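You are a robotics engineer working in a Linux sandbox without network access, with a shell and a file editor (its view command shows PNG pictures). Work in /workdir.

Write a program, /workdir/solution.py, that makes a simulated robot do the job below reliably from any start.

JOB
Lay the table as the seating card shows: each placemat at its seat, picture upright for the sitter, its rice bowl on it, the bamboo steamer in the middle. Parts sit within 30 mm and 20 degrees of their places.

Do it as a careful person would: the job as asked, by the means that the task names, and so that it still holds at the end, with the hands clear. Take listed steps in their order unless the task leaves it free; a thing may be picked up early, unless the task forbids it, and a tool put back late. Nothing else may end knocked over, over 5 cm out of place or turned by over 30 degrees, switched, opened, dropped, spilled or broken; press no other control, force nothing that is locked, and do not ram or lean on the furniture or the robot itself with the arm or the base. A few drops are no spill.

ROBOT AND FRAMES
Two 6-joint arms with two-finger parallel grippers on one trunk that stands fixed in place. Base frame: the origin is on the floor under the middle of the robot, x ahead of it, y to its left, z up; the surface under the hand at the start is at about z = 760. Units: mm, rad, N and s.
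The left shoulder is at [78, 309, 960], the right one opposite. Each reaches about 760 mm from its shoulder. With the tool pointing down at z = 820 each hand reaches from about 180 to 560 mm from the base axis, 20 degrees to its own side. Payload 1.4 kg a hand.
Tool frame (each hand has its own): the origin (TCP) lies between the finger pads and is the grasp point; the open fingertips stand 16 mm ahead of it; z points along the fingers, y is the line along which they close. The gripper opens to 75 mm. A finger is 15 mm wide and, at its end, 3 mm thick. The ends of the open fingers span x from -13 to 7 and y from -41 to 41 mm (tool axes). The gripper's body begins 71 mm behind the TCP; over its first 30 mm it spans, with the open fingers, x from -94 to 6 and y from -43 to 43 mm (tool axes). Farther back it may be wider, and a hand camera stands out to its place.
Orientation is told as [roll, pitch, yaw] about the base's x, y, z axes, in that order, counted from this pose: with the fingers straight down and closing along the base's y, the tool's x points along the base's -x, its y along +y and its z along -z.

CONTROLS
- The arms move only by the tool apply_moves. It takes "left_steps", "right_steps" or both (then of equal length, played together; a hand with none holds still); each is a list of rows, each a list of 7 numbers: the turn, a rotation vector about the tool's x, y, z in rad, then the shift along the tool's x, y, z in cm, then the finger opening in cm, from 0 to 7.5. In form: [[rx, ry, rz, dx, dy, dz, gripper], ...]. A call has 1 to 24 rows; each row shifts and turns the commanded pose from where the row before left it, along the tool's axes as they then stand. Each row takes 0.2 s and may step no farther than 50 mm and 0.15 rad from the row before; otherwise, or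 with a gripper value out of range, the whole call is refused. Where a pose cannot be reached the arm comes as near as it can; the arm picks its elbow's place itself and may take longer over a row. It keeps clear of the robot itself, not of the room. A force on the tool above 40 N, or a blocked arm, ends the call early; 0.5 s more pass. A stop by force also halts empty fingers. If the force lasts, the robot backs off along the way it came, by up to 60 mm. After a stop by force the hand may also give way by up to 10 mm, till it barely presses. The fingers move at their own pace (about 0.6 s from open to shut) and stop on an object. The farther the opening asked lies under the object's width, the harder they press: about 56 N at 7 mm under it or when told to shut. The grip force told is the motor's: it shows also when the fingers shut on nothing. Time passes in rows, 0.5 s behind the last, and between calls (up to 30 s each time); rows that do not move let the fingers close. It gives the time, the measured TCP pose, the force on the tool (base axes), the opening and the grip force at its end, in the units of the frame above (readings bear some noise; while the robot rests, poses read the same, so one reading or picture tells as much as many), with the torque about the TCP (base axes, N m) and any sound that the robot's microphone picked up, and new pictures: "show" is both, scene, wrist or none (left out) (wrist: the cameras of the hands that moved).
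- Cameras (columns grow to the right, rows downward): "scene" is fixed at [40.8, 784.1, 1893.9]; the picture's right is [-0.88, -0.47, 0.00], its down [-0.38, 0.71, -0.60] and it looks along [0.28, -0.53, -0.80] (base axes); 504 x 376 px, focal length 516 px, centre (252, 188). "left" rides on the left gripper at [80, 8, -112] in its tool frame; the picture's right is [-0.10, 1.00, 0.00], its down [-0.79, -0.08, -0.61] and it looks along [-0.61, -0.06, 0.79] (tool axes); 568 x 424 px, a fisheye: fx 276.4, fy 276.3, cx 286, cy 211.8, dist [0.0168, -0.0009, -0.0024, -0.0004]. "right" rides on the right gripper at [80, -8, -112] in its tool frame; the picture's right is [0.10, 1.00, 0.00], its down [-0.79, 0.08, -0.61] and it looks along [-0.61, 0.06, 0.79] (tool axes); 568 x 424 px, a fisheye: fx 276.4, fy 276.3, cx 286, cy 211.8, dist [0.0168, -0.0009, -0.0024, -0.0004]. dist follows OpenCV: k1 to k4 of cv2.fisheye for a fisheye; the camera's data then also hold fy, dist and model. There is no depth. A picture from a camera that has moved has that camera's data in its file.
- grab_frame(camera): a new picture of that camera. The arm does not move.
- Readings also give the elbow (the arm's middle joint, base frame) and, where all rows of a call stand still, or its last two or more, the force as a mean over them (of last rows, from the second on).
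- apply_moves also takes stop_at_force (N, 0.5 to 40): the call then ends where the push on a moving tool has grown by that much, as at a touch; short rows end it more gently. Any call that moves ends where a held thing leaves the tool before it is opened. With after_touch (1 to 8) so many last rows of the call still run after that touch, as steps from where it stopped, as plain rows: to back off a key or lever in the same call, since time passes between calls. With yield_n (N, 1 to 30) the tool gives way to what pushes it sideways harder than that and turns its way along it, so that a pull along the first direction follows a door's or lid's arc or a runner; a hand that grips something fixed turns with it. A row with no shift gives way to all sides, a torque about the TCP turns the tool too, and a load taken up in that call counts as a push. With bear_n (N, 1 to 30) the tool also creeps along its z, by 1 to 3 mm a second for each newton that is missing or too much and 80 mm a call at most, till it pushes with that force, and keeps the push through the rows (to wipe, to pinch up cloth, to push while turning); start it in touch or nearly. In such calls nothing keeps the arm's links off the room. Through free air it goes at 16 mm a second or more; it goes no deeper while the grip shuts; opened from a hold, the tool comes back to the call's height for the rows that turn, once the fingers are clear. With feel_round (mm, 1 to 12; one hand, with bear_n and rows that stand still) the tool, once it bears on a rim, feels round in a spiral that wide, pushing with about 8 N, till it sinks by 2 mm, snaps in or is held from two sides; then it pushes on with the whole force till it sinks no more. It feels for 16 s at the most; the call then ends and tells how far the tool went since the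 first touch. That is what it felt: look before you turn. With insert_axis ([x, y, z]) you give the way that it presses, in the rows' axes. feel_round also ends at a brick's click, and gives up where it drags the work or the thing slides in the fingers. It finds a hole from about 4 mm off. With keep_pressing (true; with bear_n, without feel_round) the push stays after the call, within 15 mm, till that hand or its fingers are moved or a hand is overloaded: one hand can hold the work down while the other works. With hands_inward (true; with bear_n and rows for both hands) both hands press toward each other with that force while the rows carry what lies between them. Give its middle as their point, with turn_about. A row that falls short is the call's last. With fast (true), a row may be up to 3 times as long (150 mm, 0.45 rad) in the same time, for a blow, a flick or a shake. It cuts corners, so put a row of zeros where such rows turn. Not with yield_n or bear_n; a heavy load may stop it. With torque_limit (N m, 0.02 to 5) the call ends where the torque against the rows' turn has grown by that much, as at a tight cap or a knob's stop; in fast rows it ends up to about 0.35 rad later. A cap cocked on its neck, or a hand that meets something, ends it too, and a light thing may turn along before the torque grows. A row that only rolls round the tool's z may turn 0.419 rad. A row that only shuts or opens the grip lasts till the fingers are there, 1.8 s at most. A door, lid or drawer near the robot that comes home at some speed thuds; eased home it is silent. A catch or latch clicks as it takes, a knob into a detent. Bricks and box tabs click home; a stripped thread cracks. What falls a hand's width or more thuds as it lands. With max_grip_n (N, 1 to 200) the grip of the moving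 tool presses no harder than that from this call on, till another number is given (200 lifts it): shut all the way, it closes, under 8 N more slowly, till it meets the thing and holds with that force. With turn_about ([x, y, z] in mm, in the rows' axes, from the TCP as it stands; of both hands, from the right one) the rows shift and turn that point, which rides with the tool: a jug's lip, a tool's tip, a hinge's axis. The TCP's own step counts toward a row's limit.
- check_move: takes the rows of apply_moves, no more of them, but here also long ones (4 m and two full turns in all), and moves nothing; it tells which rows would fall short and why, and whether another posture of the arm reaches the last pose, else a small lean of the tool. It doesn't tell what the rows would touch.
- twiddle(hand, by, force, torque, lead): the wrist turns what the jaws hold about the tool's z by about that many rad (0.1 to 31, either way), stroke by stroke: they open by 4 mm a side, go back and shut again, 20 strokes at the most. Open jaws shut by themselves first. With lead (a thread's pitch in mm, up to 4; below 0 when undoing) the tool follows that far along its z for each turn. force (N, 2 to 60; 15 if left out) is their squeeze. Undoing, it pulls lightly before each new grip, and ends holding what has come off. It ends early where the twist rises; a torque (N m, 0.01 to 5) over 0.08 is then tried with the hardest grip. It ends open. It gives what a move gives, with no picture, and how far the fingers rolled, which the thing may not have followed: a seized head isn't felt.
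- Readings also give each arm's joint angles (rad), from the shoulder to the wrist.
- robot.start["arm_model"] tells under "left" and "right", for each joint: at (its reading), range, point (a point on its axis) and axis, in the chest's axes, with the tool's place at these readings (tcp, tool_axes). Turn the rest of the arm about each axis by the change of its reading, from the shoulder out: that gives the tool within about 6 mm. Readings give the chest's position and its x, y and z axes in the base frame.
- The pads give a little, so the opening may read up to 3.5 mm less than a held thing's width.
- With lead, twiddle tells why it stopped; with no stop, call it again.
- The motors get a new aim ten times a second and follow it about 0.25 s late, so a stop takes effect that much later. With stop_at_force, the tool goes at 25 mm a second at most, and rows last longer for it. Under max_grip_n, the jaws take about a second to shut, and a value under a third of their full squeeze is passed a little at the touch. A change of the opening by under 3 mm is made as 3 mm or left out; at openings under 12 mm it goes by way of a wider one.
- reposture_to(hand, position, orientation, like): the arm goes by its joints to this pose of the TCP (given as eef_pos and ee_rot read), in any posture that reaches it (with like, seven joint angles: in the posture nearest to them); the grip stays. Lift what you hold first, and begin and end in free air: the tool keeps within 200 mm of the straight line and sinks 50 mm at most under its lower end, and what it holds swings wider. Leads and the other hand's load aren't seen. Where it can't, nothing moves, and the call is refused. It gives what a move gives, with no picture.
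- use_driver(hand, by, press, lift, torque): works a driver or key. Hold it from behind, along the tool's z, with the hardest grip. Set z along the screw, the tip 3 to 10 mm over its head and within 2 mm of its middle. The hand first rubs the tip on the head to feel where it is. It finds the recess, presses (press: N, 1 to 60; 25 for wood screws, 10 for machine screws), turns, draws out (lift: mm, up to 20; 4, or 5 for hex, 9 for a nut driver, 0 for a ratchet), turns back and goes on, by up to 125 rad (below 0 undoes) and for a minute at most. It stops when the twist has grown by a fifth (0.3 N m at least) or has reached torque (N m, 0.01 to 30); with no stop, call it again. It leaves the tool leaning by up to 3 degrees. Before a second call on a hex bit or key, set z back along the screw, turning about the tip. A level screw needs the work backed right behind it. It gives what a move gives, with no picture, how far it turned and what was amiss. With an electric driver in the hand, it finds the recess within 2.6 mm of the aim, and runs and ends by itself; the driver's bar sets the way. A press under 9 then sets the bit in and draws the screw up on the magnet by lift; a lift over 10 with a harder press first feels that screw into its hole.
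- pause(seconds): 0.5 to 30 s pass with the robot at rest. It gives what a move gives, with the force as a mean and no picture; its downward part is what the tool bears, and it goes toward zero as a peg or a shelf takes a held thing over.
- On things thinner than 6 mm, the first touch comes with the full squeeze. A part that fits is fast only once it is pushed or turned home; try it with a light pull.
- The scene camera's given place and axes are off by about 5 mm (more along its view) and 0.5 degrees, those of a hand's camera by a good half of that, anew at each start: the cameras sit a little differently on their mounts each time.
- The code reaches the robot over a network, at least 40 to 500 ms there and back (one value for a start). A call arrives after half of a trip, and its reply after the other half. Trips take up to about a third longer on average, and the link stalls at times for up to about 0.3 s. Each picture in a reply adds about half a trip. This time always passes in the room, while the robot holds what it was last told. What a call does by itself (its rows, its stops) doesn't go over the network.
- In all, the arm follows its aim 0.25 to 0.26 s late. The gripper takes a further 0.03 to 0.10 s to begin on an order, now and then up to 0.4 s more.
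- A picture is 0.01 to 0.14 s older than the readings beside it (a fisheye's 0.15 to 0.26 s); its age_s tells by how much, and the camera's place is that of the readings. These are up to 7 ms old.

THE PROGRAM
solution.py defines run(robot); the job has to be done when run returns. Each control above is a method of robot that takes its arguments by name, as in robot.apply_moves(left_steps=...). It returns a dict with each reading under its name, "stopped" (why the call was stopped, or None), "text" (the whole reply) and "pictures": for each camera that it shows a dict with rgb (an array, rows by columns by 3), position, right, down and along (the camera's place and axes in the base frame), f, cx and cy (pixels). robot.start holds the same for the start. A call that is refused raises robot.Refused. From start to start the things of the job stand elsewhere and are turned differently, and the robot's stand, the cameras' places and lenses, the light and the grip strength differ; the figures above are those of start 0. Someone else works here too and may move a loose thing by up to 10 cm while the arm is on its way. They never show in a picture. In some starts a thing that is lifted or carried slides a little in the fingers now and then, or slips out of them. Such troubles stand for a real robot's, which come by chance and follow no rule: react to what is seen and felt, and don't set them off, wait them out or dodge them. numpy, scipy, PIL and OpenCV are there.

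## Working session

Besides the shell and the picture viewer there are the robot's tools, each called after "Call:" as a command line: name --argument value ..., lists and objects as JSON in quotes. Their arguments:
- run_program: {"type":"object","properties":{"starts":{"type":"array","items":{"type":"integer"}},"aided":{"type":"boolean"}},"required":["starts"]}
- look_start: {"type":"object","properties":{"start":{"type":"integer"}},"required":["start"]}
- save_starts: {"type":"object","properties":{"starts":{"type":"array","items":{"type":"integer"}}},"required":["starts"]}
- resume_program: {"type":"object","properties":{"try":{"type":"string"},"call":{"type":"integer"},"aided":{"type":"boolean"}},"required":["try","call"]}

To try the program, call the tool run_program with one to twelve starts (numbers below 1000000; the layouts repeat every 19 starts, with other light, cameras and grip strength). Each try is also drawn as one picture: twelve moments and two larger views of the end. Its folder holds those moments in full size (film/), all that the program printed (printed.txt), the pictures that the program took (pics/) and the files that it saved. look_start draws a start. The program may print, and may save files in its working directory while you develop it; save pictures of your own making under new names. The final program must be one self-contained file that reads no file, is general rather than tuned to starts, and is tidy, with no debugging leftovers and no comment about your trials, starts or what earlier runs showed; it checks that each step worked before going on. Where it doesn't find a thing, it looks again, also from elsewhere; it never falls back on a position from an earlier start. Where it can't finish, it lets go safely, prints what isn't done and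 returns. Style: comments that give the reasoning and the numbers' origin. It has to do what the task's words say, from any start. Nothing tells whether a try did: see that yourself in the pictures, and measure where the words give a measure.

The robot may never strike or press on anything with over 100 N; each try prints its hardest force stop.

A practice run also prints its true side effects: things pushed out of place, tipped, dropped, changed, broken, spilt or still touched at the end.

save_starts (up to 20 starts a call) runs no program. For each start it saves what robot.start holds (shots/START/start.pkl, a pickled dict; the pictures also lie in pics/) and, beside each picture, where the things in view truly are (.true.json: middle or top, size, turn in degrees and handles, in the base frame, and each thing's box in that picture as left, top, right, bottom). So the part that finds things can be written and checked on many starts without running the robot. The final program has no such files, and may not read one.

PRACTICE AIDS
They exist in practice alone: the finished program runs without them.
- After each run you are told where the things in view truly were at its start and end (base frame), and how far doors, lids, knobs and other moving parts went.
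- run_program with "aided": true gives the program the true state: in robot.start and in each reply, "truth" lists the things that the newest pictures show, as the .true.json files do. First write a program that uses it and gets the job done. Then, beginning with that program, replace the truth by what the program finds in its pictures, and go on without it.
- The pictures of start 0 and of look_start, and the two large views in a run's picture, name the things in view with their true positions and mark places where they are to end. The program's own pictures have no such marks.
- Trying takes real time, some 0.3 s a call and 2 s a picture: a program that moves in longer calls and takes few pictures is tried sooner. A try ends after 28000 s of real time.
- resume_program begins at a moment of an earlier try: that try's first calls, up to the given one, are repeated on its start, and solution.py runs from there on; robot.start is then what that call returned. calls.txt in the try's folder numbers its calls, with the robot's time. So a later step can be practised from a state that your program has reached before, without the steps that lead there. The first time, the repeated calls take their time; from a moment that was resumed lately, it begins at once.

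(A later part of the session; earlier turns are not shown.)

```bash
cd /workdir; cat dev/src/p3*.py dev/src/p4*.py
```

```text
# ---------------------------------------------------------------- finding the card

# The card as measured: its size, the lean of its face, and the plan of the table on that face
# (scale, and its middle to the right of and above the middle of the foot).
CARD_WIDTH, CARD_DEPTH, CARD_H, CARD_LEAN = 340.0, 124.0, 230.0, np.radians(25.3)
PLAN_SCALE, PLAN_MIDDLE = 0.2382, np.array([-10.8, 162.0])


class Card:
    """The card, by the middle of its footprint and the way that its back points."""

    def __init__(self, xy, yaw):
        self.xy, self.yaw = np.array(xy, float), yaw
        self.back, self.left = towards(yaw), towards(yaw + QUARTER)
        self.foot = self.xy - CARD_DEPTH / 2 * self.back
        self.axes = np.array([at_height(-self.left, 0.0), at_height(np.sin(CARD_LEAN) * self.back, np.cos(CARD_LEAN))])

    def gap(self, xy):
        beyond = np.abs(spin(xy - self.xy, -self.yaw)) - (CARD_DEPTH / 2, CARD_WIDTH / 2)
        return norm(np.maximum(beyond, 0)) + np.minimum(beyond.max(-1), 0)

    def on_plan(self, local):
        """Where the plan shows points of the table, given in the table's own axes."""
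        return at_height(self.foot, TOP) + (PLAN_MIDDLE + PLAN_SCALE * spin(local, QUARTER)) @ self.axes

    def off_outline(self, view, own_rays):
        """By how many pixels these rays pass outside each side of the plan."""
        return own_rays @ view.axes @ side_planes(self.on_plan(CORNERS * TABLE_SIZE), view.eye)[2].T * view.focal[0]


def find_card(view, table):
    """The card, from the outline of its orange plan, or None. The view's pose is corrected with it."""
    start = view.change
    for patch in view.red_patches()[:5]:
        cv2.drawContours(patch, cv2.findContours(patch, cv2.RETR_EXTERNAL, cv2.CHAIN_APPROX_NONE)[0], -1, 1, -1)
        # At this level sharp and blurred cameras see the outline in the same place.
        own = view.own_rays(view.border_of(patch, 0.55 * np.median(view.wood[patch > 0]))[0])[::2]
        view.shift_pose(start)
        # The patch's size tells roughly how far off it is.
        far = PLAN_SCALE * view.focal[0] * np.sqrt(0.8 * np.prod(TABLE_SIZE) / patch.sum())
        guess = view.eye + far * view.own_rays(np.argwhere(patch).mean(0)[::-1]) @ view.axes
        if len(own) < 80 or table.margin(guess[:2]) < -150:
            continue

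        def misfits(x, scale):
            view.shift_pose(x[:6] * view.doubt)
            off = Card(x[6:8], x[8]).off_outline(view, own).max(1)
            # Where a picture or a label touches the outline, the border strays: the logarithm disregards that.
            return np.concatenate([x[:6], np.sign(off) * np.sqrt(np.log1p((off / scale) ** 2)),
                                   *view.misfit(table).values()])

        x = np.r_[start / view.doubt, guess[:2], table.yaw]
        for scale in (15, 3, 0.7):
            x = least_squares(misfits, x, args=(scale,), method="lm", max_nfev=200).x
        misfits(x, 1)
        card = Card(x[6:8], x[8])
        on = np.abs(card.off_outline(view, own)) < 1
        if on.any(1).mean() > 0.55 and on.sum(0).min() > 8 and view.strain(table) < 60 and table.margin(card.xy) > 0:
            return card
    view.shift_pose(start)
    return None


# ---------------------------------------------------------------- finding round things

SIZES = {"mat": (MAT_R, MAT_H), "bowl": (BOWL_R, BOWL_H), "steamer": (STEAMER_R, STEAMER_H)}
SIGHT = 760.0                    # farther from a hand camera, a pixel covers too much of the table
SLIVER = 17.0                    # a mat that peeps out less than this can't be told from the upper one's shadow
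AROUND = np.arange(120) * np.pi / 60
RADII = np.arange(6.0, 77.0, 5.0)        # where a mat's picture is compared
# The legend under the plan, in the plan's own millimetres: its row, the first mat, the pitch, a mat's radius,
# and the way from a mat to its bowl.
LEGEND_X, LEGEND_Y, LEGEND_WIDTH, LEGEND_R, LEGEND_BOWL = -495.5, 569.0, 1375.0, 57.0, np.array([-2.0, -124.0])
CHANCE = np.random.default_rng(0)


class Thing:
    def __init__(self, kind, xy, view, shown):
        self.kind, self.xy = kind, xy
        self.found_at = xy.copy()
        self.radius, self.height = SIZES[kind]
        # The error of its place grows with the distance, and as less of its rim is shown.
        far = norm(at_height(xy, TOP) - view.eye)
        self.doubt = 3 + max(far - 420, 0) / 20 + view.rolled * max(far - 300, 0) / 12 + 14 * (1 - shown)
        self.seat = None         # of a mat: the seat that shows its picture, once that is known
        self.askew = None        # of a mat: how far it has yet to turn
        self.below = []          # of a mat: the mats that it lies on
        self.bite = 0.0          # of a mat: how much nearer to its rim than usual it is pressed to peel it
        self.single = False      # of a mat: known to hide no other
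        self.fails = 0           # how often in a row it didn't go where it should
        self.waits_for = None    # of a mat: the mat that it has made way for
        self.tints = []          # of a bowl: the colour of its outside, from each view that showed it
        self.buns = np.zeros((0, 2))     # of the steamer: light spots in it, from its middle
        self.fresh = False       # seen well since a hand last touched anything
        self.done = False        # has been found in its place
        self.miss = np.zeros(2)  # how far from its aim it came to stand when it was last set in its place

    def luck(self):
        """A cost by chance, so that what has failed is tried in another way."""
        return CHANCE.uniform(0, 50 * self.fails)


class Seat:
    def __init__(self, xy, picture):
        self.xy, self.picture = xy, picture
        self.tint = None         # of its bowl


def weighted_sums(image, weights):
    return cv2.filter2D(image.astype(np.float32), -1, weights, borderType=cv2.BORDER_CONSTANT)


class Flat:
    """A picture laid out on a square grid. locate() tells where a point of the grid lies in the room."""

    def __init__(self, view, low, high, cell, locate):
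        self.low, self.cell = np.array(low), cell
        self.xy = np.stack(np.meshgrid(*(np.arange(a, b, cell) for a, b in zip(low, high)), indexing="ij"), -1)
        points = locate(self.xy)
        self.rgb, self.wood = view.sample(view.rgb, points), view.sample(view.wood, points)
        self.seen = (view.sample(view.clear, points) > 0) & (norm(points - view.eye) < SIGHT)
        # Edges, one cell wide, as complex numbers with twice their angle, so that light-dark and dark-light
        # count alike, and with a size that levels off, so that a faint edge counts nearly as much as a strong one.
        along_x, along_y = np.gradient(cv2.GaussianBlur(np.sqrt(self.rgb), (0, 0), 0.7), axis=(0, 1))
        twice = ((along_x + 1j * along_y) ** 2).sum(-1)
        size, across = np.abs(twice), cell * towards(np.angle(twice) / 2)
        crest = size > np.maximum(self.at(size, self.xy + across), self.at(size, self.xy - across))
        self.edge = crest * self.seen * twice / (size + 0.15)

    def at(self, image, xy):
        index = ((xy - self.low) / self.cell).astype(np.float32).reshape(-1, xy.shape[-2], 2)
        values = cv2.remap(image.astype(np.float32), index[..., 1], index[..., 0], cv2.INTER_LINEAR)
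        return values.reshape(xy.shape[:-1] + image.shape[2:])

    def offsets(self, radius):
        steps = self.cell * np.arange(-int(radius / self.cell) - 3, int(radius / self.cell) + 4)
        return np.stack(np.meshgrid(steps, steps, indexing="ij"), -1)

    def disc_share(self, mask, radius):
        """For every cell, the share of the disc round it that lies in the mask."""
        disc = norm(self.offsets(radius)) < radius
        return weighted_sums(mask, disc / disc.sum())

    def ring_merit(self, radius, mask):
        """For every cell, the share of the ring round it that runs along edges, less a fifth of its share in the mask."""
        offsets = self.offsets(radius)
        ring, twice = np.exp(-((norm(offsets) - radius) / (1.4 * self.cell)) ** 2), 2 * bearing(offsets)
        along = (weighted_sums(self.edge.real * mask, ring * np.cos(twice))
                 + weighted_sums(self.edge.imag * mask, ring * np.sin(twice)))
        return along * self.cell / (2 * np.pi * radius) - 0.2 * weighted_sums(mask, ring / ring.sum())

    def on_ring(self, xy, radius, mask, width=1.2):
        """The edge cells in the mask: their offsets from xy, and how well each fits the ring."""
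        cells = mask & (np.abs(self.edge) > 0.1)
        offsets = self.xy[cells] - xy
        along = np.maximum((self.edge[cells] * np.exp(-2j * bearing(offsets))).real - 0.1, 0)
        return offsets, along * np.exp(-((norm(offsets) - radius) / (width * self.cell)) ** 2)

    def best_ring(self, merit, radius, mask):
        """Middle and radius of the ring with the best merit, fitted to its edge cells."""
        xy, grown = self.xy[np.unravel_index(merit.argmax(), merit.shape)], 0.0
        for width in (2.0, 1.6, 1.2, 1.2):
            offsets, weights = self.on_ring(xy, radius + grown, mask, width)
            rows = np.c_[unit(offsets), np.ones(len(offsets))]
            # A short arc can't tell its radius, so that is held to the known one as by ten cells.
            step = np.linalg.solve((rows.T * weights) @ rows + np.diag([1, 1, 10]),
                                   (rows.T * weights) @ (norm(offsets) - radius))
            xy, grown = xy + step[:2], step[2]
        return xy, radius + grown

    def rim_share(self, xy, radius, mask):
        return self.at(mask, xy + radius * towards(AROUND)).mean()

    def picture(self, xy, mask, scale=1.0, blur=0.1, angle=0.0):
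        """The colours on rings round xy, smoothed within the mask, and how much each counts."""
        rings = xy + scale * RADII[:, None, None] * towards(AROUND + angle)
        weight, rgb = (cv2.GaussianBlur(image.astype(np.float32), (0, 0), blur / self.cell)
                       for image in (mask, self.rgb * mask[..., None]))
        return (self.at(rgb / (weight[..., None] + 1e-6), rings),
                (self.at(weight, rings) > 0.8) * RADII[:, None] / (RADII.sum() * len(AROUND)))


def compare(colours, weights, picture):
    """How unlike a picture these colours are at the best, and by what angle they are turned against it."""
    turned = np.stack([np.roll(picture, shift, 1) for shift in range(len(AROUND))])
    own, mixed, other = ((weights[..., None] * a * b).sum((-3, -2)) + 1e-9
                         for a, b in ((colours, colours), (colours, turned), (turned, turned)))
    # The light differs freely, its colour by a tenth at the most.
    gain = mixed.sum(1, keepdims=True) / other.sum(1, keepdims=True)
    gain = np.clip(mixed / other, 0.9 * gain, 1.1 * gain)
    unlike = np.sqrt(np.maximum((own - 2 * gain * mixed + gain ** 2 * other).sum(1), 0) / own.sum())
    return unlike.min(), wrap(AROUND[unlike.argmin()])


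def tint_of(rgb):
    """A colour apart from its brightness."""
    return np.median(rgb / (rgb.sum(-1, keepdims=True) + 1), 0)


def read_card(view, card, table):
    """The seats and the steamer's place, or None if the picture doesn't show all of that clearly."""
    flat = Flat(view, (-600, -780), (400, 680), 4.0, card.on_plan)
    on_plan = (np.abs(flat.xy) < np.array(TABLE_SIZE) / 2 - 20).all(-1)
    merit = flat.ring_merit(MAT_R, flat.seen) * on_plan
    spots = []
    while merit.max() > 0.125:
        spots.append(flat.best_ring(merit, MAT_R, on_plan)[0])
        merit[norm(flat.xy - spots[-1]) < 2 * MAT_R] = 0
    if len(spots) < 2 or not flat.seen[on_plan].all():
        return None
    middle = spots.pop(norm(np.array(spots)).argmin())
    seats = [Seat(table.to_base(xy), flat.picture(xy, flat.seen, angle=-table.yaw)[0]) for xy in spots]
    cells = [np.array([LEGEND_X, LEGEND_Y - i * LEGEND_WIDTH / len(seats)]) for i in range(len(seats))]
    # A pixel covers some 7 mm of the plan, so each small picture is tried in a few places.
    shown = [[flat.picture(xy + off, flat.seen, LEGEND_R / MAT_R) for off in product((0, -5, 5), repeat=2)]
             for xy in cells]
    unlike = np.array([[min(compare(*icon, seat.picture)[0] for icon in icons) for icons in shown] for seat in seats])
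    DBG("card", np.array(spots).ravel(), middle, (100 * unlike).min(1))
    for seat, row, i in zip(seats, unlike, linear_sum_assignment(unlike)[1]):
        bowl = cells[i] + LEGEND_BOWL + 15 * towards(AROUND)
        if row[i] > 0.18 or shown[i][0][1].sum() < 0.9 or flat.at(flat.seen, bowl).min() < 1:
            return None
        tint = tint_of(flat.at(flat.rgb, bowl))
        alike = [other.tint for other in seats if other.tint is not None and norm(other.tint - tint) < 0.05]
        seat.tint = alike[0] if alike else tint
    return seats, table.to_base(middle)


def hidden(view, points, things, card):
    """Which of these points lie behind the tall things or the card."""
    gaps = [np.ones(points.shape[:-1])]
    for rise in (2, 12, 24, 36, 48, 60, 120, 200):
        share = np.maximum(TOP + rise - points[..., 2], 0) / (view.eye[2] - points[..., 2])
        xy = points[..., :2] + share[..., None] * (view.eye - points)[..., :2]
        # A bowl widens from a foot of 30 mm.
        gaps += [norm(xy - t.xy) - 5 - (min(t.radius, 30 + 0.8 * rise) if t.kind == "bowl" else t.radius)
                 for t in things if rise <= 60]
        gaps += [card.gap(xy) - 8] if card else []
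    return np.min(gaps, 0) < 0


def lay_flat(view, table, height):
    reach = np.abs(spin(table.size / 2 * [(1, 1), (1, -1)], table.yaw)).max(0)
    return Flat(view, table.middle - reach, table.middle + reach, 2.0, lambda xy: at_height(xy, TOP + height))


def find_tall(view, table, card):
    """The bowls and the steamer, by their rims: a bowl is pale inside, the steamer tan."""
    found = []
    for kind in ("steamer", "bowl"):
        radius, height = SIZES[kind]
        flat = lay_flat(view, table, height)
        red, green, blue = np.moveaxis(flat.rgb, -1, 0)
        pale = flat.rgb.max(-1) - flat.rgb.min(-1) < 0.25 * flat.rgb.max(-1)
        # The steamer's tan is half as light as the wood, a yellow mat lighter than it.
        dark = red < 0.9 * np.median(np.append(red[flat.seen & (flat.wood > 0.8)], 0))
        right = pale if kind == "bowl" else (flat.wood < 0.8) & (blue < 0.72 * green) & (green < red) & dark
        inside = flat.disc_share(flat.seen, radius - 4) + 1e-3
        merit = flat.ring_merit(radius, flat.seen)
        merit *= ((flat.disc_share(right & flat.seen, radius - 4) / inside > (0.93 if kind == "bowl" else 0.4))
                  & (inside > 0.4) & (table.margin(flat.xy) > 25))
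        merit *= card.gap(flat.xy) > radius - 15 if card else 1
        for thing in found:
            merit[norm(flat.xy - thing.xy) < thing.radius + radius - 15] = 0
        while merit.max() > 0.2:
            xy, faint = flat.best_ring(merit, radius, flat.seen)[0], merit.max() < 0.27
            merit[norm(flat.xy - xy) < 2 * radius - 15] = 0
            thing = Thing(kind, xy, view, flat.rim_share(xy, radius, flat.seen))
            found.append(thing)
            if kind == "steamer":
                thing.doubt += 15 * faint        # that may be the ring of its foot
                light = flat.seen & (norm(flat.xy - xy) < radius - 10) & (blue > 0.72 * green)
                thing.buns = flat.xy[cv2.erode(light.astype(np.uint8), np.ones((3, 3))) > 0] - xy
            elif norm(view.eye[:2] - xy) - radius > 0.75 * (view.eye[2] - TOP - height):
                # Seen this much from the side, the outside shows under the near rim.
                near = bearing(view.eye[:2] - xy) + np.linspace(-0.5, 0.5, 11)
                wall = at_height(xy + (radius - 5) * towards(near), TOP + height - 17)[None]
                if view.sample(view.clear, wall).all():
                    thing.tints = [tint_of(view.sample(view.rgb, wall)[0])]
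    return found


def find_mats(view, table, card, tall, seats):
    """The mats by their rims, also those that peep out from under others; their order; their pictures."""
    flat = lay_flat(view, table, MAT_H)
    rows, columns = np.nonzero(flat.seen & (table.margin(flat.xy) > 4))
    free = np.zeros_like(flat.seen)
    free[rows, columns] = ~hidden(view, at_height(flat.xy[rows, columns], TOP + MAT_H), tall, card)
    inside = flat.disc_share(free, MAT_R - 4)
    possible = (inside > 0.15) & (flat.disc_share(free & (flat.wood > 0.8), MAT_R - 4) < 0.02 + 0.15 * inside)
    possible &= table.margin(flat.xy) > 60
    mats, radii, unexplained = [], {}, free.copy()
    while len(mats) < len(seats):
        merit = flat.ring_merit(MAT_R + 0.5, unexplained) * possible
        if merit.max() < 0.07:
            break
        xy, radius = flat.best_ring(merit, MAT_R + 0.5, unexplained)
        if all(norm(xy - other.xy) > SLIVER for other in mats):
            mats.append(Thing("mat", xy, view, flat.rim_share(xy, MAT_R, free)))
            radii[mats[-1]] = radius
        possible &= norm(flat.xy - flat.xy[np.unravel_index(merit.argmax(), merit.shape)]) > SLIVER - 6
        # Its own side shows too, towards the camera.
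        side = (view.eye[:2] - xy) * MAT_H / (view.eye[2] - TOP)
        unexplained &= segment_distance(flat.xy, xy, xy + side) > radius + 2.5

    def rim_within(mat, other):
        return flat.on_ring(mat.xy, radii[mat], free & (norm(flat.xy - other.xy) < radii[other] - 3))[1].sum()

    # Of two that overlap, the upper is the one whose rim shows inside the other, by some cells.
    for mat in mats:
        mat.below = [other for other in mats if other is not mat and norm(mat.xy - other.xy) < 2 * MAT_R - 4
                     and rim_within(mat, other) > rim_within(other, mat) + 4]
    for mat in mats:
        mask = free & (norm(flat.xy - mat.xy) < MAT_R - 1)
        for upper in mats:
            if mat in upper.below:
                mask &= norm(flat.xy - upper.xy) > MAT_R + 5
        colours, weights = flat.picture(mat.xy, mask, blur=4.0)
        fits = sorted((*compare(colours, weights, seat.picture), i) for i, seat in enumerate(seats))
        if weights.sum() > 0.25 and fits[0][0] < min(0.2, 0.75 * fits[1][0]):
            mat.seat, mat.askew = seats[fits[0][2]], -fits[0][1] if weights.sum() > 0.55 else None
    for mat in mats:
        # One that lies on others is nearer to the camera than the grid.
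        levels = bool(mat.below) + any(lower.below for lower in mat.below)
        mat.xy += (view.eye[:2] - mat.xy) * levels * MAT_H / (view.eye[2] - TOP)
    return mats
# ---------------------------------------------------------------- the arms

# Measures from the arm model: axis of the first joint, upper arm, forearm, wrist link, and wrist to TCP.
SHOULDER_X, SHOULDER_Y, SHOULDER_Z, SHOULDER_OUT = 60.0, 300.0, 960.0, 20.0
UPPER_ARM, FOREARM, WRIST_LINK, HAND_Z, HAND_X = 264.0, 252.3, 73.9, 166.4, 44.2
LEAST_BEND = 0.64                # nearer to full stretch the arm's force reading runs wild
TIP = 16.0                       # the fingertips stand this far ahead of the TCP
DOWN = np.diag([-1.0, 1.0, -1.0])
STIFFNESS = np.repeat([80e3, 10e3], 3)       # N mm a rad, as measured: shoulder and elbow, and the wrist's joints
JOINTS = np.eye(6) + np.outer([0, 1, 1, 0, 0, 0], np.eye(6)[3])      # what each does to the posture (see posture_of)


def shoulder(hand):
    return np.array([SHOULDER_X, SHOULDER_Y * SIDE[hand]])


def nearer_hand(xy):
    return "left" if xy[1] > 0 else "right"


def shoulder_distances(xy):
    return np.array([norm(xy - shoulder(hand)) for hand in SIDE])


def about(axis, angle):
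    angle = np.asarray(angle, float)
    return turn(angle.reshape(-1, 1) * np.eye(3)[axis]).reshape(angle.shape + (3, 3))


def pointing(azimuth, tilt, roll):
    """Tool axes with the fingers swung outward from straight down by tilt, and rolled about themselves."""
    return about(2, azimuth) @ about(1, -np.asarray(tilt)) @ DOWN @ about(2, roll)


def posture_of(hand, pos, rot):
    """Azimuth, shoulder lift, elbow bend, wrist pitch, sway and roll for poses of the TCP."""
    x, z = rot[..., 0], rot[..., 2]
    wrist = pos - HAND_Z * z - HAND_X * x - at_height(shoulder(hand), SHOULDER_Z)
    azimuth = bearing(wrist)
    out = at_height(towards(azimuth), 0.0)
    across = np.cross(UP, out)
    pitch = np.arctan2(dot(z, out), z[..., 2]) % (2 * np.pi)
    link = np.sin(pitch)[..., None] * out + np.cos(pitch)[..., None] * UP
    unrolled = np.cross(across, link)
    roll = np.arctan2(dot(np.cross(unrolled, x), z), dot(unrolled, x))
    end = wrist - WRIST_LINK * link
    far, high = dot(end, out) - SHOULDER_OUT, end[..., 2]
    bend = np.arccos(np.clip((far ** 2 + high ** 2 - UPPER_ARM ** 2 - FOREARM ** 2) / (2 * UPPER_ARM * FOREARM), -1, 1))
    lift = np.arctan2(far, high) - np.arctan2(FOREARM * np.sin(bend), UPPER_ARM + FOREARM * np.cos(bend))
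    return np.stack([azimuth, lift, bend, pitch, np.arcsin(np.clip(dot(z, across), -1, 1)), roll], -1)


def pose_of(hand, posture):
    azimuth, lift, bend, pitch, sway, roll = np.moveaxis(posture, -1, 0)
    far = SHOULDER_OUT + UPPER_ARM * np.sin(lift) + FOREARM * np.sin(lift + bend) + WRIST_LINK * np.sin(pitch)
    high = SHOULDER_Z + UPPER_ARM * np.cos(lift) + FOREARM * np.cos(lift + bend) + WRIST_LINK * np.cos(pitch)
    rot = about(2, azimuth) @ about(1, pitch) @ about(0, -sway) @ about(2, roll)
    wrist = at_height(shoulder(hand) + far[..., None] * towards(azimuth), high)
    return wrist + HAND_Z * rot[..., 2] + HAND_X * rot[..., 0], rot


def reaches(hand, pos, rot):
    """Whether the joints allow these poses, with 0.07 rad to spare."""
    azimuth, lift, bend, pitch, sway, roll = np.moveaxis(posture_of(hand, pos, rot), -1, 0)
    return ((bend > LEAST_BEND) & (bend < 2.6) & (np.abs(pitch - lift - bend - 0.24) < 1.47)
            & (np.abs(sway) < 1.0) & (np.abs(roll) < 1.82) & (np.abs(azimuth) < 1.45))


def tip_offset(rot):
    """From the TCP to where the shut fingertips bear: the lower corner of their end, which spans x from -13 to 7."""
    return TIP * rot[..., 2] - (3 + 10 * np.tanh(rot[..., 2, :1] / 0.07)) * rot[..., 0]


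def tip_pose(hand, xy, z, tilt, roll):
    """The pose that puts the shut fingertips at xy, leaning in the plane of the arm."""
    rot = pointing(bearing(xy - shoulder(hand)), tilt, roll)
    return at_height(xy, z) - tip_offset(rot), rot


def pressing(hand, xy, z, tilt, roll, push):
    """The command that makes the fingertips push so (N) at that pose: each soft joint is told to go as much
    farther as it will yield. Far out that is over 5 degrees at the wrist."""
    pos, rot = tip_pose(hand, xy, z, tilt, roll)
    posture, corner = posture_of(hand, pos, rot), np.einsum("...i,...ij->...j", tip_offset(rot), rot)
    moved, turned = pose_of(hand, posture[..., None, :] + 1e-3 * JOINTS)
    levers = (moved + dot(turned, corner[..., None, None, :]) - at_height(xy, z)[..., None, :]) / 1e-3
    return pose_of(hand, posture + dot(levers, push[..., None, :]) / STIFFNESS @ JOINTS)


def hand_points(opening):
    """Points on the outside of the hand, in tool axes."""
    points = []
    # Each finger widens from its tip: (height above the tip, front edge, thickness).
    for height, front, thick in ((0, -13, 3), (20, -32, 10), (40, -54, 18), (58, -78, 26), (75, -94, 32)):
        points += [(x, side * (opening / 2 + thick), TIP - height)
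                   for x in (front, (front + 7) / 2, 7) for side in (-1, 1)]
    points += [(x, y, z) for x in (-94, -44, 6) for y in (-50, 0, 50) for z in (-68, -101)]      # body
    points += [(x, y, z) for x in (45, 75, 105) for y in (-22, 22) for z in (-88, -135)]         # camera
    points += [(-44 + x, y, z) for x, y in ((-35, 0), (35, 0), (0, -35), (0, 35)) for z in (-140, -190)]
    return np.array(points, float)


class Hindered(Exception):
    """A move was cut short."""


class Arm:
    """Keeps track of the commanded pose, from which every row counts, and turns paths into rows."""

    def __init__(self, robot, hand):
        self.robot, self.hand = robot, hand
        self.opening = 75.0
        self.holding = False
        self.bias = np.zeros(6)      # of its camera's pose, see View
        self.read(robot.start)
        self.aim = self.pos, self.rot

    def read(self, reply):
        self.pos = np.array(reply[self.hand + "_eef_pos"], float)
        self.rot = Rotation.from_euler("xyz", reply[self.hand + "_ee_rot"]).as_matrix() @ DOWN
        self.width = reply[self.hand + "_width"]
        self.force = np.array(reply[self.hand + "_wrist_force"], float)

    def tip(self, tilt, roll):
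        """Where that corner of the fingertips is which bears at this tilt and roll."""
        rot = pointing(0.0, tilt, roll)
        return self.pos + self.rot @ (tip_offset(rot) @ rot)

    def send(self, rows, **options):
        for first in range(0, len(rows), 24):
            reply = self.robot.apply_moves(**{self.hand + "_steps": rows[first:first + 24]}, **options)
            self.read(reply)
            short = [float(mm) + 100 * float(rad)
                     for mm, rad in re.findall(r"short by ([\d.]+) mm and ([\d.]+) rad", reply["text"])]
            if reply["stopped"] or "out of reach" in reply["text"]:
                DBG("  HINDERED", [line for line in reply["text"].split("\n") if not line.startswith(("left_", "right_", "chest"))], self.pos, self.aim[0], posture_of(self.hand, *self.aim) * 57.3)
                if reply["stopped"] or max(short, default=np.inf) > 10 or len(rows) > first + 24:
                    self.aim = self.pos, self.rot
                    raise Hindered(f"{self.hand} arm: {reply['stopped'] or 'out of reach'}")

    def follow(self, positions, rotations, pace, rest=0, **options):
        """Go through these poses at no more than pace mm a row, then stand still for some rows."""
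        pos, rot = self.aim
        rows = []
        for next_pos, next_rot in zip(positions, rotations):
            swing = Rotation.from_matrix(rot.T @ next_rot).as_rotvec()
            count = int(np.ceil(max(norm(next_pos - pos) / pace, norm(swing) / 0.145, 1e-6)))
            step = (next_pos - pos) / count
            for _ in range(count):
                rows.append([*(swing / count), *(rot.T @ step / 10), self.opening / 10])
                rot = rot @ turn(swing / count)
            pos = next_pos
        self.aim = pos, rot
        self.send(rows + [[0.0] * 6 + [self.opening / 10]] * rest, **options)

    def move(self, pose, pace):
        self.follow([pose[0]], [pose[1]], pace)

    def shift(self, by, pace, rest=0):
        self.follow([self.aim[0] + by], [self.aim[1]], pace, rest)

    def grip(self, opening, **options):
        self.opening = opening
        self.send([[0.0] * 6 + [opening / 10]], **options)

    def travel(self, goal, opening):
        """Go through free air by the joints: every pose on that way can be reached if both ends can."""
        self.aim, self.opening = (self.pos, self.rot), opening
        first, last = posture_of(self.hand, *self.aim), posture_of(self.hand, *goal)
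        pos, rot = pose_of(self.hand, np.linspace(first, last, 200))
        swing = Rotation.from_matrix(rot[:-1].transpose(0, 2, 1) @ rot[1:]).magnitude()
        rows = np.r_[0, np.cumsum(np.maximum(norm(np.diff(pos, axis=0)) / 36, swing / 0.135))]
        picks = np.searchsorted(rows, np.linspace(0, rows[-1], int(rows[-1]) + 2)[1:] - 1e-9)
        self.follow(pos[picks], rot[picks], 45, rest=1)
```

```bash
cd /workdir; cat dev/src/p5*.py dev/src/p7*.py
```

```text
# ---------------------------------------------------------------- the map of the table

GOOD = 9.0                       # with less doubt than this a thing counts as seen well


def resample(points, step):
    along = np.r_[0, np.cumsum(norm(np.diff(points, axis=0)))]
    marks = np.linspace(0, along[-1], int(along[-1] / step) + 2)
    return np.stack([np.interp(marks, along, points[:, i]) for i in (0, 1)], -1)


def pair_up(found, known):
    """Which known thing each found one is: by a mat's picture where that was read, else by nearness."""
    def unlike(seen, thing):
        if seen.seat and thing.seat:
            return -100 if seen.seat is thing.seat else 45
        covered = [any(one in other.below for other in others) for one, others in ((seen, found), (thing, known))]
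        return min(norm(seen.xy - thing.xy) + 15 * (covered[0] != covered[1]) + 45 * (seen.kind != thing.kind), 45)

    cost = np.reshape([unlike(seen, thing) for seen in found for thing in known], (len(found), len(known)))
    return {found[i]: known[j] for i, j in zip(*linear_sum_assignment(cost)) if cost[i, j] < 45}


class Scene:
    """Where things stand, and where there is room."""

    def __init__(self, table, card, seats, middle):
        self.table, self.card, self.seats, self.middle = table, card, seats, middle
        self.card_home = card.xy
        self.things = []
        axes = [np.arange(-half + 50, half - 49, 10.0) for half in table.size / 2]
        self.grid = table.to_base(np.stack(np.meshgrid(*axes, indexing="ij"), -1))
        self.cells = self.grid.reshape(-1, 2)

    def all(self, *kinds, but=()):
        return [t for t in self.things if t.kind in kinds and t not in but]

    def tall(self, but=()):
        return self.all("bowl", "steamer", but=but)

    def above(self, mat):
        return [other for other in self.things if mat in other.below]

    def missing(self, kind):
        return (1 if kind == "steamer" else len(self.seats)) - len(self.all(kind))

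    def should_show(self, thing, view):
        """Whether enough of a thing's rim lies in plain view that it can't have been overlooked."""
        rim = at_height(thing.xy + thing.radius * towards(AROUND), TOP + thing.height)[None]
        shown = (view.sample(view.clear, rim) > 0) & (norm(rim - view.eye) < 560)
        shown &= ~hidden(view, rim, self.tall([thing]), self.card)
        for upper in self.above(thing):
            shown &= norm(rim[..., :2] - upper.xy) > MAT_R + 12
        return shown.mean() > (0.4 if self.above(thing) else 0.75)

    def merge(self, found, known, view):
        """Take what a view showed into the map. Gives the map's thing for each found one that was taken."""
        same = pair_up(found, known)
        for seen, thing in same.items():
            off = thing.xy - seen.xy
            better = seen.doubt < thing.doubt + 2.5 or norm(off) > 2 * seen.doubt + 6
            if better:
                # Each view has an error of its own: unless the thing has moved, its old place counts too.
                share = (norm(off) < 18) / (1 + (thing.doubt / seen.doubt) ** 2)
                thing.xy, thing.doubt, thing.buns = seen.xy + share * off, seen.doubt, seen.buns
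            if seen.askew is not None and (better or thing.askew is None):
                thing.askew = seen.askew
            thing.seat, thing.tints = seen.seat or thing.seat, thing.tints + seen.tints
        gone = [thing for thing in known if thing not in same.values() and self.should_show(thing, view)]
        self.things = [thing for thing in self.things if thing not in gone]
        for seen in found:
            if seen in same:
                continue
            # A sure find ousts the most doubtful thing of its kind, if there is one too many.
            sure = seen.seat if seen.kind == "mat" else seen.doubt < GOOD + 3
            rivals = [t for t in self.all(seen.kind) if not t.seat and (seen.seat or t not in same.values())]
            if sure and rivals and not self.missing(seen.kind):
                self.things.remove(min(rivals, key=lambda t: norm(t.xy - seen.xy) - 20 * t.doubt))
            likely = seen.kind != "mat" or seen.doubt < GOOD or any(up.seat and seen in up.below for up in found)
            likely &= all(norm(seen.xy - other.xy) > 50 for other in self.all("steamer"))     # as wide as a mat
            if self.missing(seen.kind) and (sure or likely):
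                self.things.append(seen)
                same[seen] = seen
        for seen, thing in same.items():
            thing.fresh |= seen.doubt < GOOD and not (thing.kind == "mat" and (seen.below or self.missing("mat")))
        return same

    def floor_at(self, xy):
        """How high above the table a bowl or the steamer would stand at xy."""
        return MAT_H * any(norm(xy - mat.xy) < MAT_R + 25 for mat in self.all("mat"))

    def tall_in(self, view):
        found = find_tall(view, self.table, self.card)
        for seen in found:
            # On a mat it is nearer to the camera than was reckoned.
            seen.xy += (view.eye[:2] - seen.xy) * self.floor_at(seen.xy) / (view.eye[2] - TOP - seen.height)
        return found

    def note(self, view):
        """Bring the map up to date with a view."""
        self.merge(self.tall_in(view), self.tall(), view)
        mats = find_mats(view, self.table, self.card, self.tall(), self.seats)
        same = self.merge(mats, self.all("mat"), view)
        for upper, lower in [(same[a], same[b]) for a in same for b in a.below if b in same]:
            lower.below = [other for other in lower.below if other is not upper]
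            upper.below = [other for other in upper.below if other is not lower] + [lower]
        for mat in self.all("mat"):
            if not mat.seat and any(norm(mat.xy - other.xy) < SLIVER - 2 for other in self.all("mat", but=[mat])):
                self.things.remove(mat)
        for mat in self.all("mat"):
            mat.below = [low for low in mat.below if low in self.things and norm(low.xy - mat.xy) < 2 * MAT_R - 4]

    def may_hide(self, mat):
        """Whether a mat that is missing could lie right under this one."""
        return self.missing("mat") and not (mat.single or mat.below or self.above(mat))

    def card_strayed(self):
        return norm(self.card.xy - self.card_home)

    def place_of(self, seat):
        """Where a seat's mat is to lie: up to 20 mm off the seat if the card stands that near."""
        spots = seat.xy + np.arange(0, 21, 2.0)[:, None, None] * towards(np.arange(0, 6.28, 0.2))
        spots = spots.reshape(-1, 2)
        gap = 3 + max(self.card_strayed() - 39, 0)      # more if the card must not go any farther
        return spots[np.minimum(self.card.gap(spots) - MAT_R, gap).round(1).argmax()]

    def room(self, xy, radius, others=()):
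        """The least gap between a disc at xy and the table's edge, the card or these things."""
        gap = np.minimum(self.table.margin(xy), self.card.gap(xy))
        for other in others:
            gap = np.minimum(gap, norm(xy - other.xy) - other.radius)
        return gap - radius

    def headroom(self, pos, rot, opening, but=(), card=True):
        """The least gap between a hand at these poses and anything that stands up."""
        points = pos[..., None, :] + hand_points(opening) @ np.swapaxes(rot, -1, -2)
        xy, z = points[..., :2], points[..., 2]
        gap = np.maximum(xy[..., 0] - PLATE_X, z - PLATE_Z) - 12        # the robot itself keeps that far off it
        if card:
            gap = np.minimum(gap, np.maximum(self.card.gap(xy), z - TOP - CARD_H))
        for hand in SIDE:
            gap = np.minimum(gap, norm(xy - shoulder(hand)) - 60)
        for thing in self.tall(but):
            gap = np.minimum(gap, np.maximum(norm(xy - thing.xy) - thing.radius, z - TOP - MAT_H - thing.height))
        return gap.min(-1)

    def in_the_way(self, thing):
        """The things that a thing must go round: a carried one passes over the mats."""
        return self.all(*SIZES, but=[thing] + thing.below) if thing.kind == "mat" else self.tall([thing])

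    def leeway(self, xy, thing):
        """The room that a thing would have at xy. The card gets a wider berth: it can't be put back."""
        return np.minimum(self.room(xy, thing.radius, self.in_the_way(thing)), self.card.gap(xy) - thing.radius - 15)

    def ways_from(self, thing):
        """Cheapest ways over the grid. Tight places cost more, and going through other things very much."""
        room = self.leeway(self.grid, thing)
        cost = 1 + 2 * np.clip(1 - room / 35, 0, 1) ** 2 + np.where(room < 0, 5 - 2 * room, 0)
        cost += 4 * np.maximum(-self.room(self.grid, thing.radius, self.tall([thing])), 0)     # parking is much work
        cost = (cost + 1000 * (self.room(self.grid, thing.radius) < 0)).ravel()
        index = np.arange(cost.size).reshape(room.shape)
        links = [(index[:, :-1], index[:, 1:]), (index[:-1], index[1:]),
                 (index[:-1, :-1], index[1:, 1:]), (index[:-1, 1:], index[1:, :-1])]
        a, b = (np.concatenate([link[i].ravel() for link in links]) for i in (0, 1))
        graph = coo_matrix((norm(self.cells[a] - self.cells[b]) * (cost[a] + cost[b]) / 2, (a, b)), (cost.size,) * 2)
        return dijkstra(graph, directed=False, indices=norm(self.cells - thing.xy).argmin(), return_predecessors=True)

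    def route(self, thing, goal):
        """A way of few straight legs to the goal, in 10 mm steps, and the things that block it."""
        cells, others = self.cells, self.in_the_way(thing)
        before = self.ways_from(thing)[1]
        chain = [norm(cells - goal).argmin()]
        while before[chain[-1]] >= 0:
            chain.append(before[chain[-1]])
        points = np.array([thing.xy, *cells[chain[-2:0:-1]], goal])
        room = np.minimum(self.leeway(points, thing), 28)
        corners = [0]
        while corners[-1] < len(points) - 1:
            i = corners[-1]
            for j in range(len(points) - 1, i, -1):
                leg = np.linspace(points[i], points[j], j - i + 1)
                if (self.leeway(leg, thing) >= room[i:j + 1] - 3).all():
                    break
            corners.append(j)
        path = resample(points[corners], 10)
        gaps = [norm(path - other.xy) - other.radius - thing.radius for other in others]
        return path, [other for other, gap in zip(others, gaps)
                      if gap[-1] < -4 or gap.min() < min(gap[0], 0) - 4]

    def lane_gap(self, xy, radius, seats=None):
        """The gap to the lanes along which the mats go, from the middle of the table to the seats."""
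        return np.min([segment_distance(xy, self.middle, seat.xy) for seat in seats or self.seats], 0) - MAT_R - radius


def parking_layouts(thing, cells, room, toll, taken, standing, depth):
    """Ways to park a thing on one of the cells, cheapest first: (cost, [(thing, spot), ...]).

    Things still standing may be moved in their turn, depth times over; those in taken have their spots.
    """
    gaps = [norm(cells - xy) - other.radius - thing.radius for other, xy in taken + [(t, t.xy) for t in standing]]
    gaps = np.reshape(gaps, (-1, len(cells)))
    own = 200 + toll + 0.2 * norm(cells - thing.xy) - np.minimum(room - thing.radius, 40)
    own += 80 * (cells[:, 1] * thing.xy[1] < -1e4)       # from the other half, it may have to change hands
    own += (2 * np.maximum(30 - gaps, 0) * (gaps >= 12)).sum(0)
    fixed = gaps[:len(taken)] if depth else gaps
    fit = (room > thing.radius + 8) & (fixed >= 12).all(0) & (norm(cells - thing.xy) > 30)
    guess = np.where(fit, own + 250 * (gaps < 12).sum(0), np.inf)
    layouts = []
    for _ in range((1, 6, 24)[depth]):
        best = guess.argmin()
        if np.isinf(guess[best]):
            break
        guess[norm(cells - cells[best]) < 25] = np.inf
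        crowded = [t for t, gap in zip(standing, gaps[len(taken):, best]) if gap < 12]
        cost, moves = own[best], [(thing, cells[best])]
        for other in crowded:
            rest = [t for t in standing if t not in crowded and t not in dict(moves)]
            extra, more = (parking_layouts(other, cells, room, toll, taken + moves, rest, depth - 1) + [(np.inf, [])])[0]
            cost, moves = cost + extra, moves + more
        if cost < np.inf:
            layouts.append((cost, moves))
    return sorted(layouts, key=lambda layout: layout[0])

# ---------------------------------------------------------------- looking

CAMERA = np.array([80.0, 0.0, -112.0])     # the camera's place in tool axes
FREE_VIEW = 0.22                           # the fingers leave the view free around this angle off their axis


def look_pose(arm, xy, height=330.0, roll=0.0):
    """A pose from which the camera sees xy clear of the fingers, from as nearly overhead as the arm reaches."""
    out = xy - shoulder(arm.hand)
    azimuth = np.clip(bearing(out), -1.2, 1.2)
    spot = at_height(shoulder(arm.hand) + max(norm(out), 260) * towards(azimuth), TOP)
    rot = pointing(azimuth, np.arange(0.03, 1.0, 0.03), roll)
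    sight = rot @ [-np.sin(FREE_VIEW), 0, np.cos(FREE_VIEW)]
    pos, rot = spot + sight * height / sight[:, 2:] - rot @ CAMERA, rot @ turn(-arm.bias[3:] @ about(2, roll))
    best = reaches(arm.hand, pos, rot).argmax()
    return pos[best], rot[best]


def card_pose(arm, card, distance):
    """A pose from which the camera sees the card's plan and legend, over whatever stands before it."""
    face = card.on_plan(np.array([-105.0, -45.0]))
    azimuth, dip = bearing(face[:2] - shoulder(arm.hand)), 0.45
    rot = pointing(azimuth, QUARTER - dip - FREE_VIEW, 0.0)
    pos = face - np.arange(distance, 700, 10)[:, None] * at_height(np.cos(dip) * towards(azimuth), -np.sin(dip))
    pos, rot = pos - rot @ CAMERA, rot @ turn(-arm.bias[3:])
    return pos[reaches(arm.hand, pos, rot).argmax()], rot


class Observer:
    """Moves the hand cameras about and keeps the map."""

    def __init__(self, robot):
        self.robot = robot
        self.arms = {hand: Arm(robot, hand) for hand in SIDE}
        self.busy = set(SIDE)        # hands that are not at rest
        self.scene = None
        self.card_view = None        # the hand, pose and camera correction with which the card was read

    def rest(self, hands):
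        for arm in (self.arms[hand] for hand in sorted(hands)):
            arm.travel(look_pose(arm, shoulder(arm.hand) + 330 * towards(0.3 * SIDE[arm.hand])), 75)
        self.busy = self.busy - hands

    def picture(self, hand, pose):
        """Get the other arm out of the way, go to the pose with open fingers and take a picture."""
        self.rest(self.busy - {hand})
        self.busy = {hand}
        self.arms[hand].travel(pose, 75)
        return View(self.robot.grab_frame(camera=hand)["pictures"][hand], self.arms[hand])

    def look_from(self, hand, pose):
        view = self.picture(hand, pose)
        fit_views([view], self.scene.table)
        if not view.rolled:
            self.arms[hand].bias = view.bias + 0.2 * view.change
        self.scene.note(view)

    def hand_for(self, xy):
        return min(SIDE, key=lambda hand: norm(xy - shoulder(hand)) - 100 * (hand in self.busy))

    def look(self, xy, hand=None):
        hand = hand or self.hand_for(xy)
        self.look_from(hand, look_pose(self.arms[hand], xy))

    def look_closely(self, mat, hand, first_roll=QUARTER):
        """Rolled a quarter turn the camera gets farther out, where it sees the least sliver of a lower mat."""
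        for thing in [mat] + mat.below:
            thing.doubt = GOOD + 3
        poses = [look_pose(self.arms[hand], mat.xy, 270, roll) for roll in (first_roll, -first_roll)]
        poses = [pose for pose in poses if reaches(hand, *pose) and self.scene.headroom(*pose, 75) > 30]
        self.look_from(hand, poses[0] if poses else look_pose(self.arms[hand], mat.xy))

    def inspect(self, thing, hand=None):
        if thing.kind == "mat" and (thing.below or self.scene.missing("mat")):
            self.look_closely(thing, hand or self.hand_for(thing.xy))
        else:
            self.look(thing.xy, hand)
        thing.fresh = True

    def search(self, enough):
        """Look over the whole table, at the bowls from the side and closely at the mats, till enough is known."""
        scene = self.scene
        aside = [bowl.xy - (0, 320 * SIDE[nearer_hand(bowl.xy)]) for bowl in scene.all("bowl") if not bowl.tints]
        sweep = [scene.table.to_base(np.array([x, side * y]))
                 for side in (1, -1) for x, y in ((-220, 130), (-200, 450), (130, 450), (100, 130))]
        for xy in aside * (not scene.missing("bowl")) + sweep:
            if not enough():
                self.look(xy)
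        for roll in (-QUARTER, QUARTER):
            for mat in scene.all("mat"):
                if not enough() and not scene.above(mat):
                    self.look_closely(mat, nearer_hand(mat.xy * (1, roll if abs(mat.xy[1]) < 100 else 1)), roll)

    def survey_table(self):
        """Fit the table, and how each camera is off, to views that show its ends and its far edge."""
        pictures = self.robot.start["pictures"]
        views = [View(pictures["scene"])] + [View(pictures[hand], arm) for hand, arm in self.arms.items()]
        for spots in (((480, 430), (640, 0)), ((650, 450), (350, 500), (700, 150))):
            views += [self.picture(hand, look_pose(arm, np.array([x, y * SIDE[hand]])))
                      for hand, arm in self.arms.items() for x, y in spots]
            table = fit_views(views)
            DBG("table", table.middle, np.degrees(table.yaw), table.size, [list(v.edges) for v in views])
            if len({edge for view in views for edge in view.edges}) >= 3 and sum(bool(v.edges) for v in views) >= 5:
                for view in views[1:]:
                    self.arms[view.hand].bias = view.bias
                return table, views[1:]
        raise Hindered("the table's edges were not found")

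    def survey(self):
        """Find the table, read the card and make the first map."""
        table, views = self.survey_table()
        glimpsed = next(filter(None, (find_card(view, table) for view in views[::-1])), None)
        along_far_edge = [Card(table.to_base(np.array([250, y])), table.yaw) for y in (0, 350, -350)]
        for card in [glimpsed] * bool(glimpsed) + along_far_edge:
            for distance in (470, 530, 400):
                for hand in sorted(SIDE, key=lambda hand: hand != nearer_hand(card.xy)):
                    pose = card_pose(self.arms[hand], card, distance)
                    view = self.picture(hand, pose)
                    fit_views([view], table)
                    found = find_card(view, table)
                    plan = found and read_card(view, found, table)
                    DBG("card view", hand, distance, list(view.edges), found and (found.xy, np.degrees(found.yaw)), bool(plan))
                    if plan:
                        self.scene = Scene(table, found, *plan)
                        self.card_view = hand, pose, view.bias + view.change
                        for earlier in views:
                            self.scene.note(earlier)
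                        return
                    card = found or card
        raise Hindered("the card could not be read")

    def follow_card(self, expected):
        """Measure the card as it was first measured, so that the errors cancel."""
        hand, pose, bias = self.card_view
        for rise in (0, 15, -15):
            view = self.picture(hand, (pose[0] + rise * UP, pose[1]))
            view.bias = bias
            view.shift_pose(np.zeros(6))
            found = find_card(view, self.scene.table)
            DBG("  card", found and (found.xy, np.degrees(found.yaw)), "expected", expected.xy, np.degrees(expected.yaw))
            if found:
                break
        self.scene.card = found or expected
        return bool(found)

    def last_look(self, hand, pose, thing):
        """From just above: how far from its place on the map the hand finds a thing; None if anything was moved."""
        scene = self.scene
        view = self.picture(hand, pose)
        near = [seen for seen in scene.tall_in(view) if norm(seen.xy - pose[0][:2]) < 210 and seen.doubt < GOOD + 4]
        same = pair_up(near, scene.tall())
        offsets = {known: seen.xy - known.xy for seen, known in same.items()}
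        DBG("  hover", [(seen.kind, seen.xy, round(seen.doubt)) for seen in near], offsets.get(thing))
        if any(seen.doubt < GOOD and (seen not in same or norm(offsets[same[seen]]) > 25) for seen in near):
            return None
        if thing and thing.kind == "mat":
            points = at_height(thing.xy + RADII[:-2, None, None] * towards(AROUND), TOP + MAT_H)
            bare = (view.sample(view.wood, points) > 0.8)[view.sample(view.clear, points) > 0]
            DBG("  bare", bare.size, bare.sum())
            return None if bare.sum() > 60 + 0.2 * bare.size else np.zeros(2)
        return offsets.get(thing) if thing else np.zeros(2)
```

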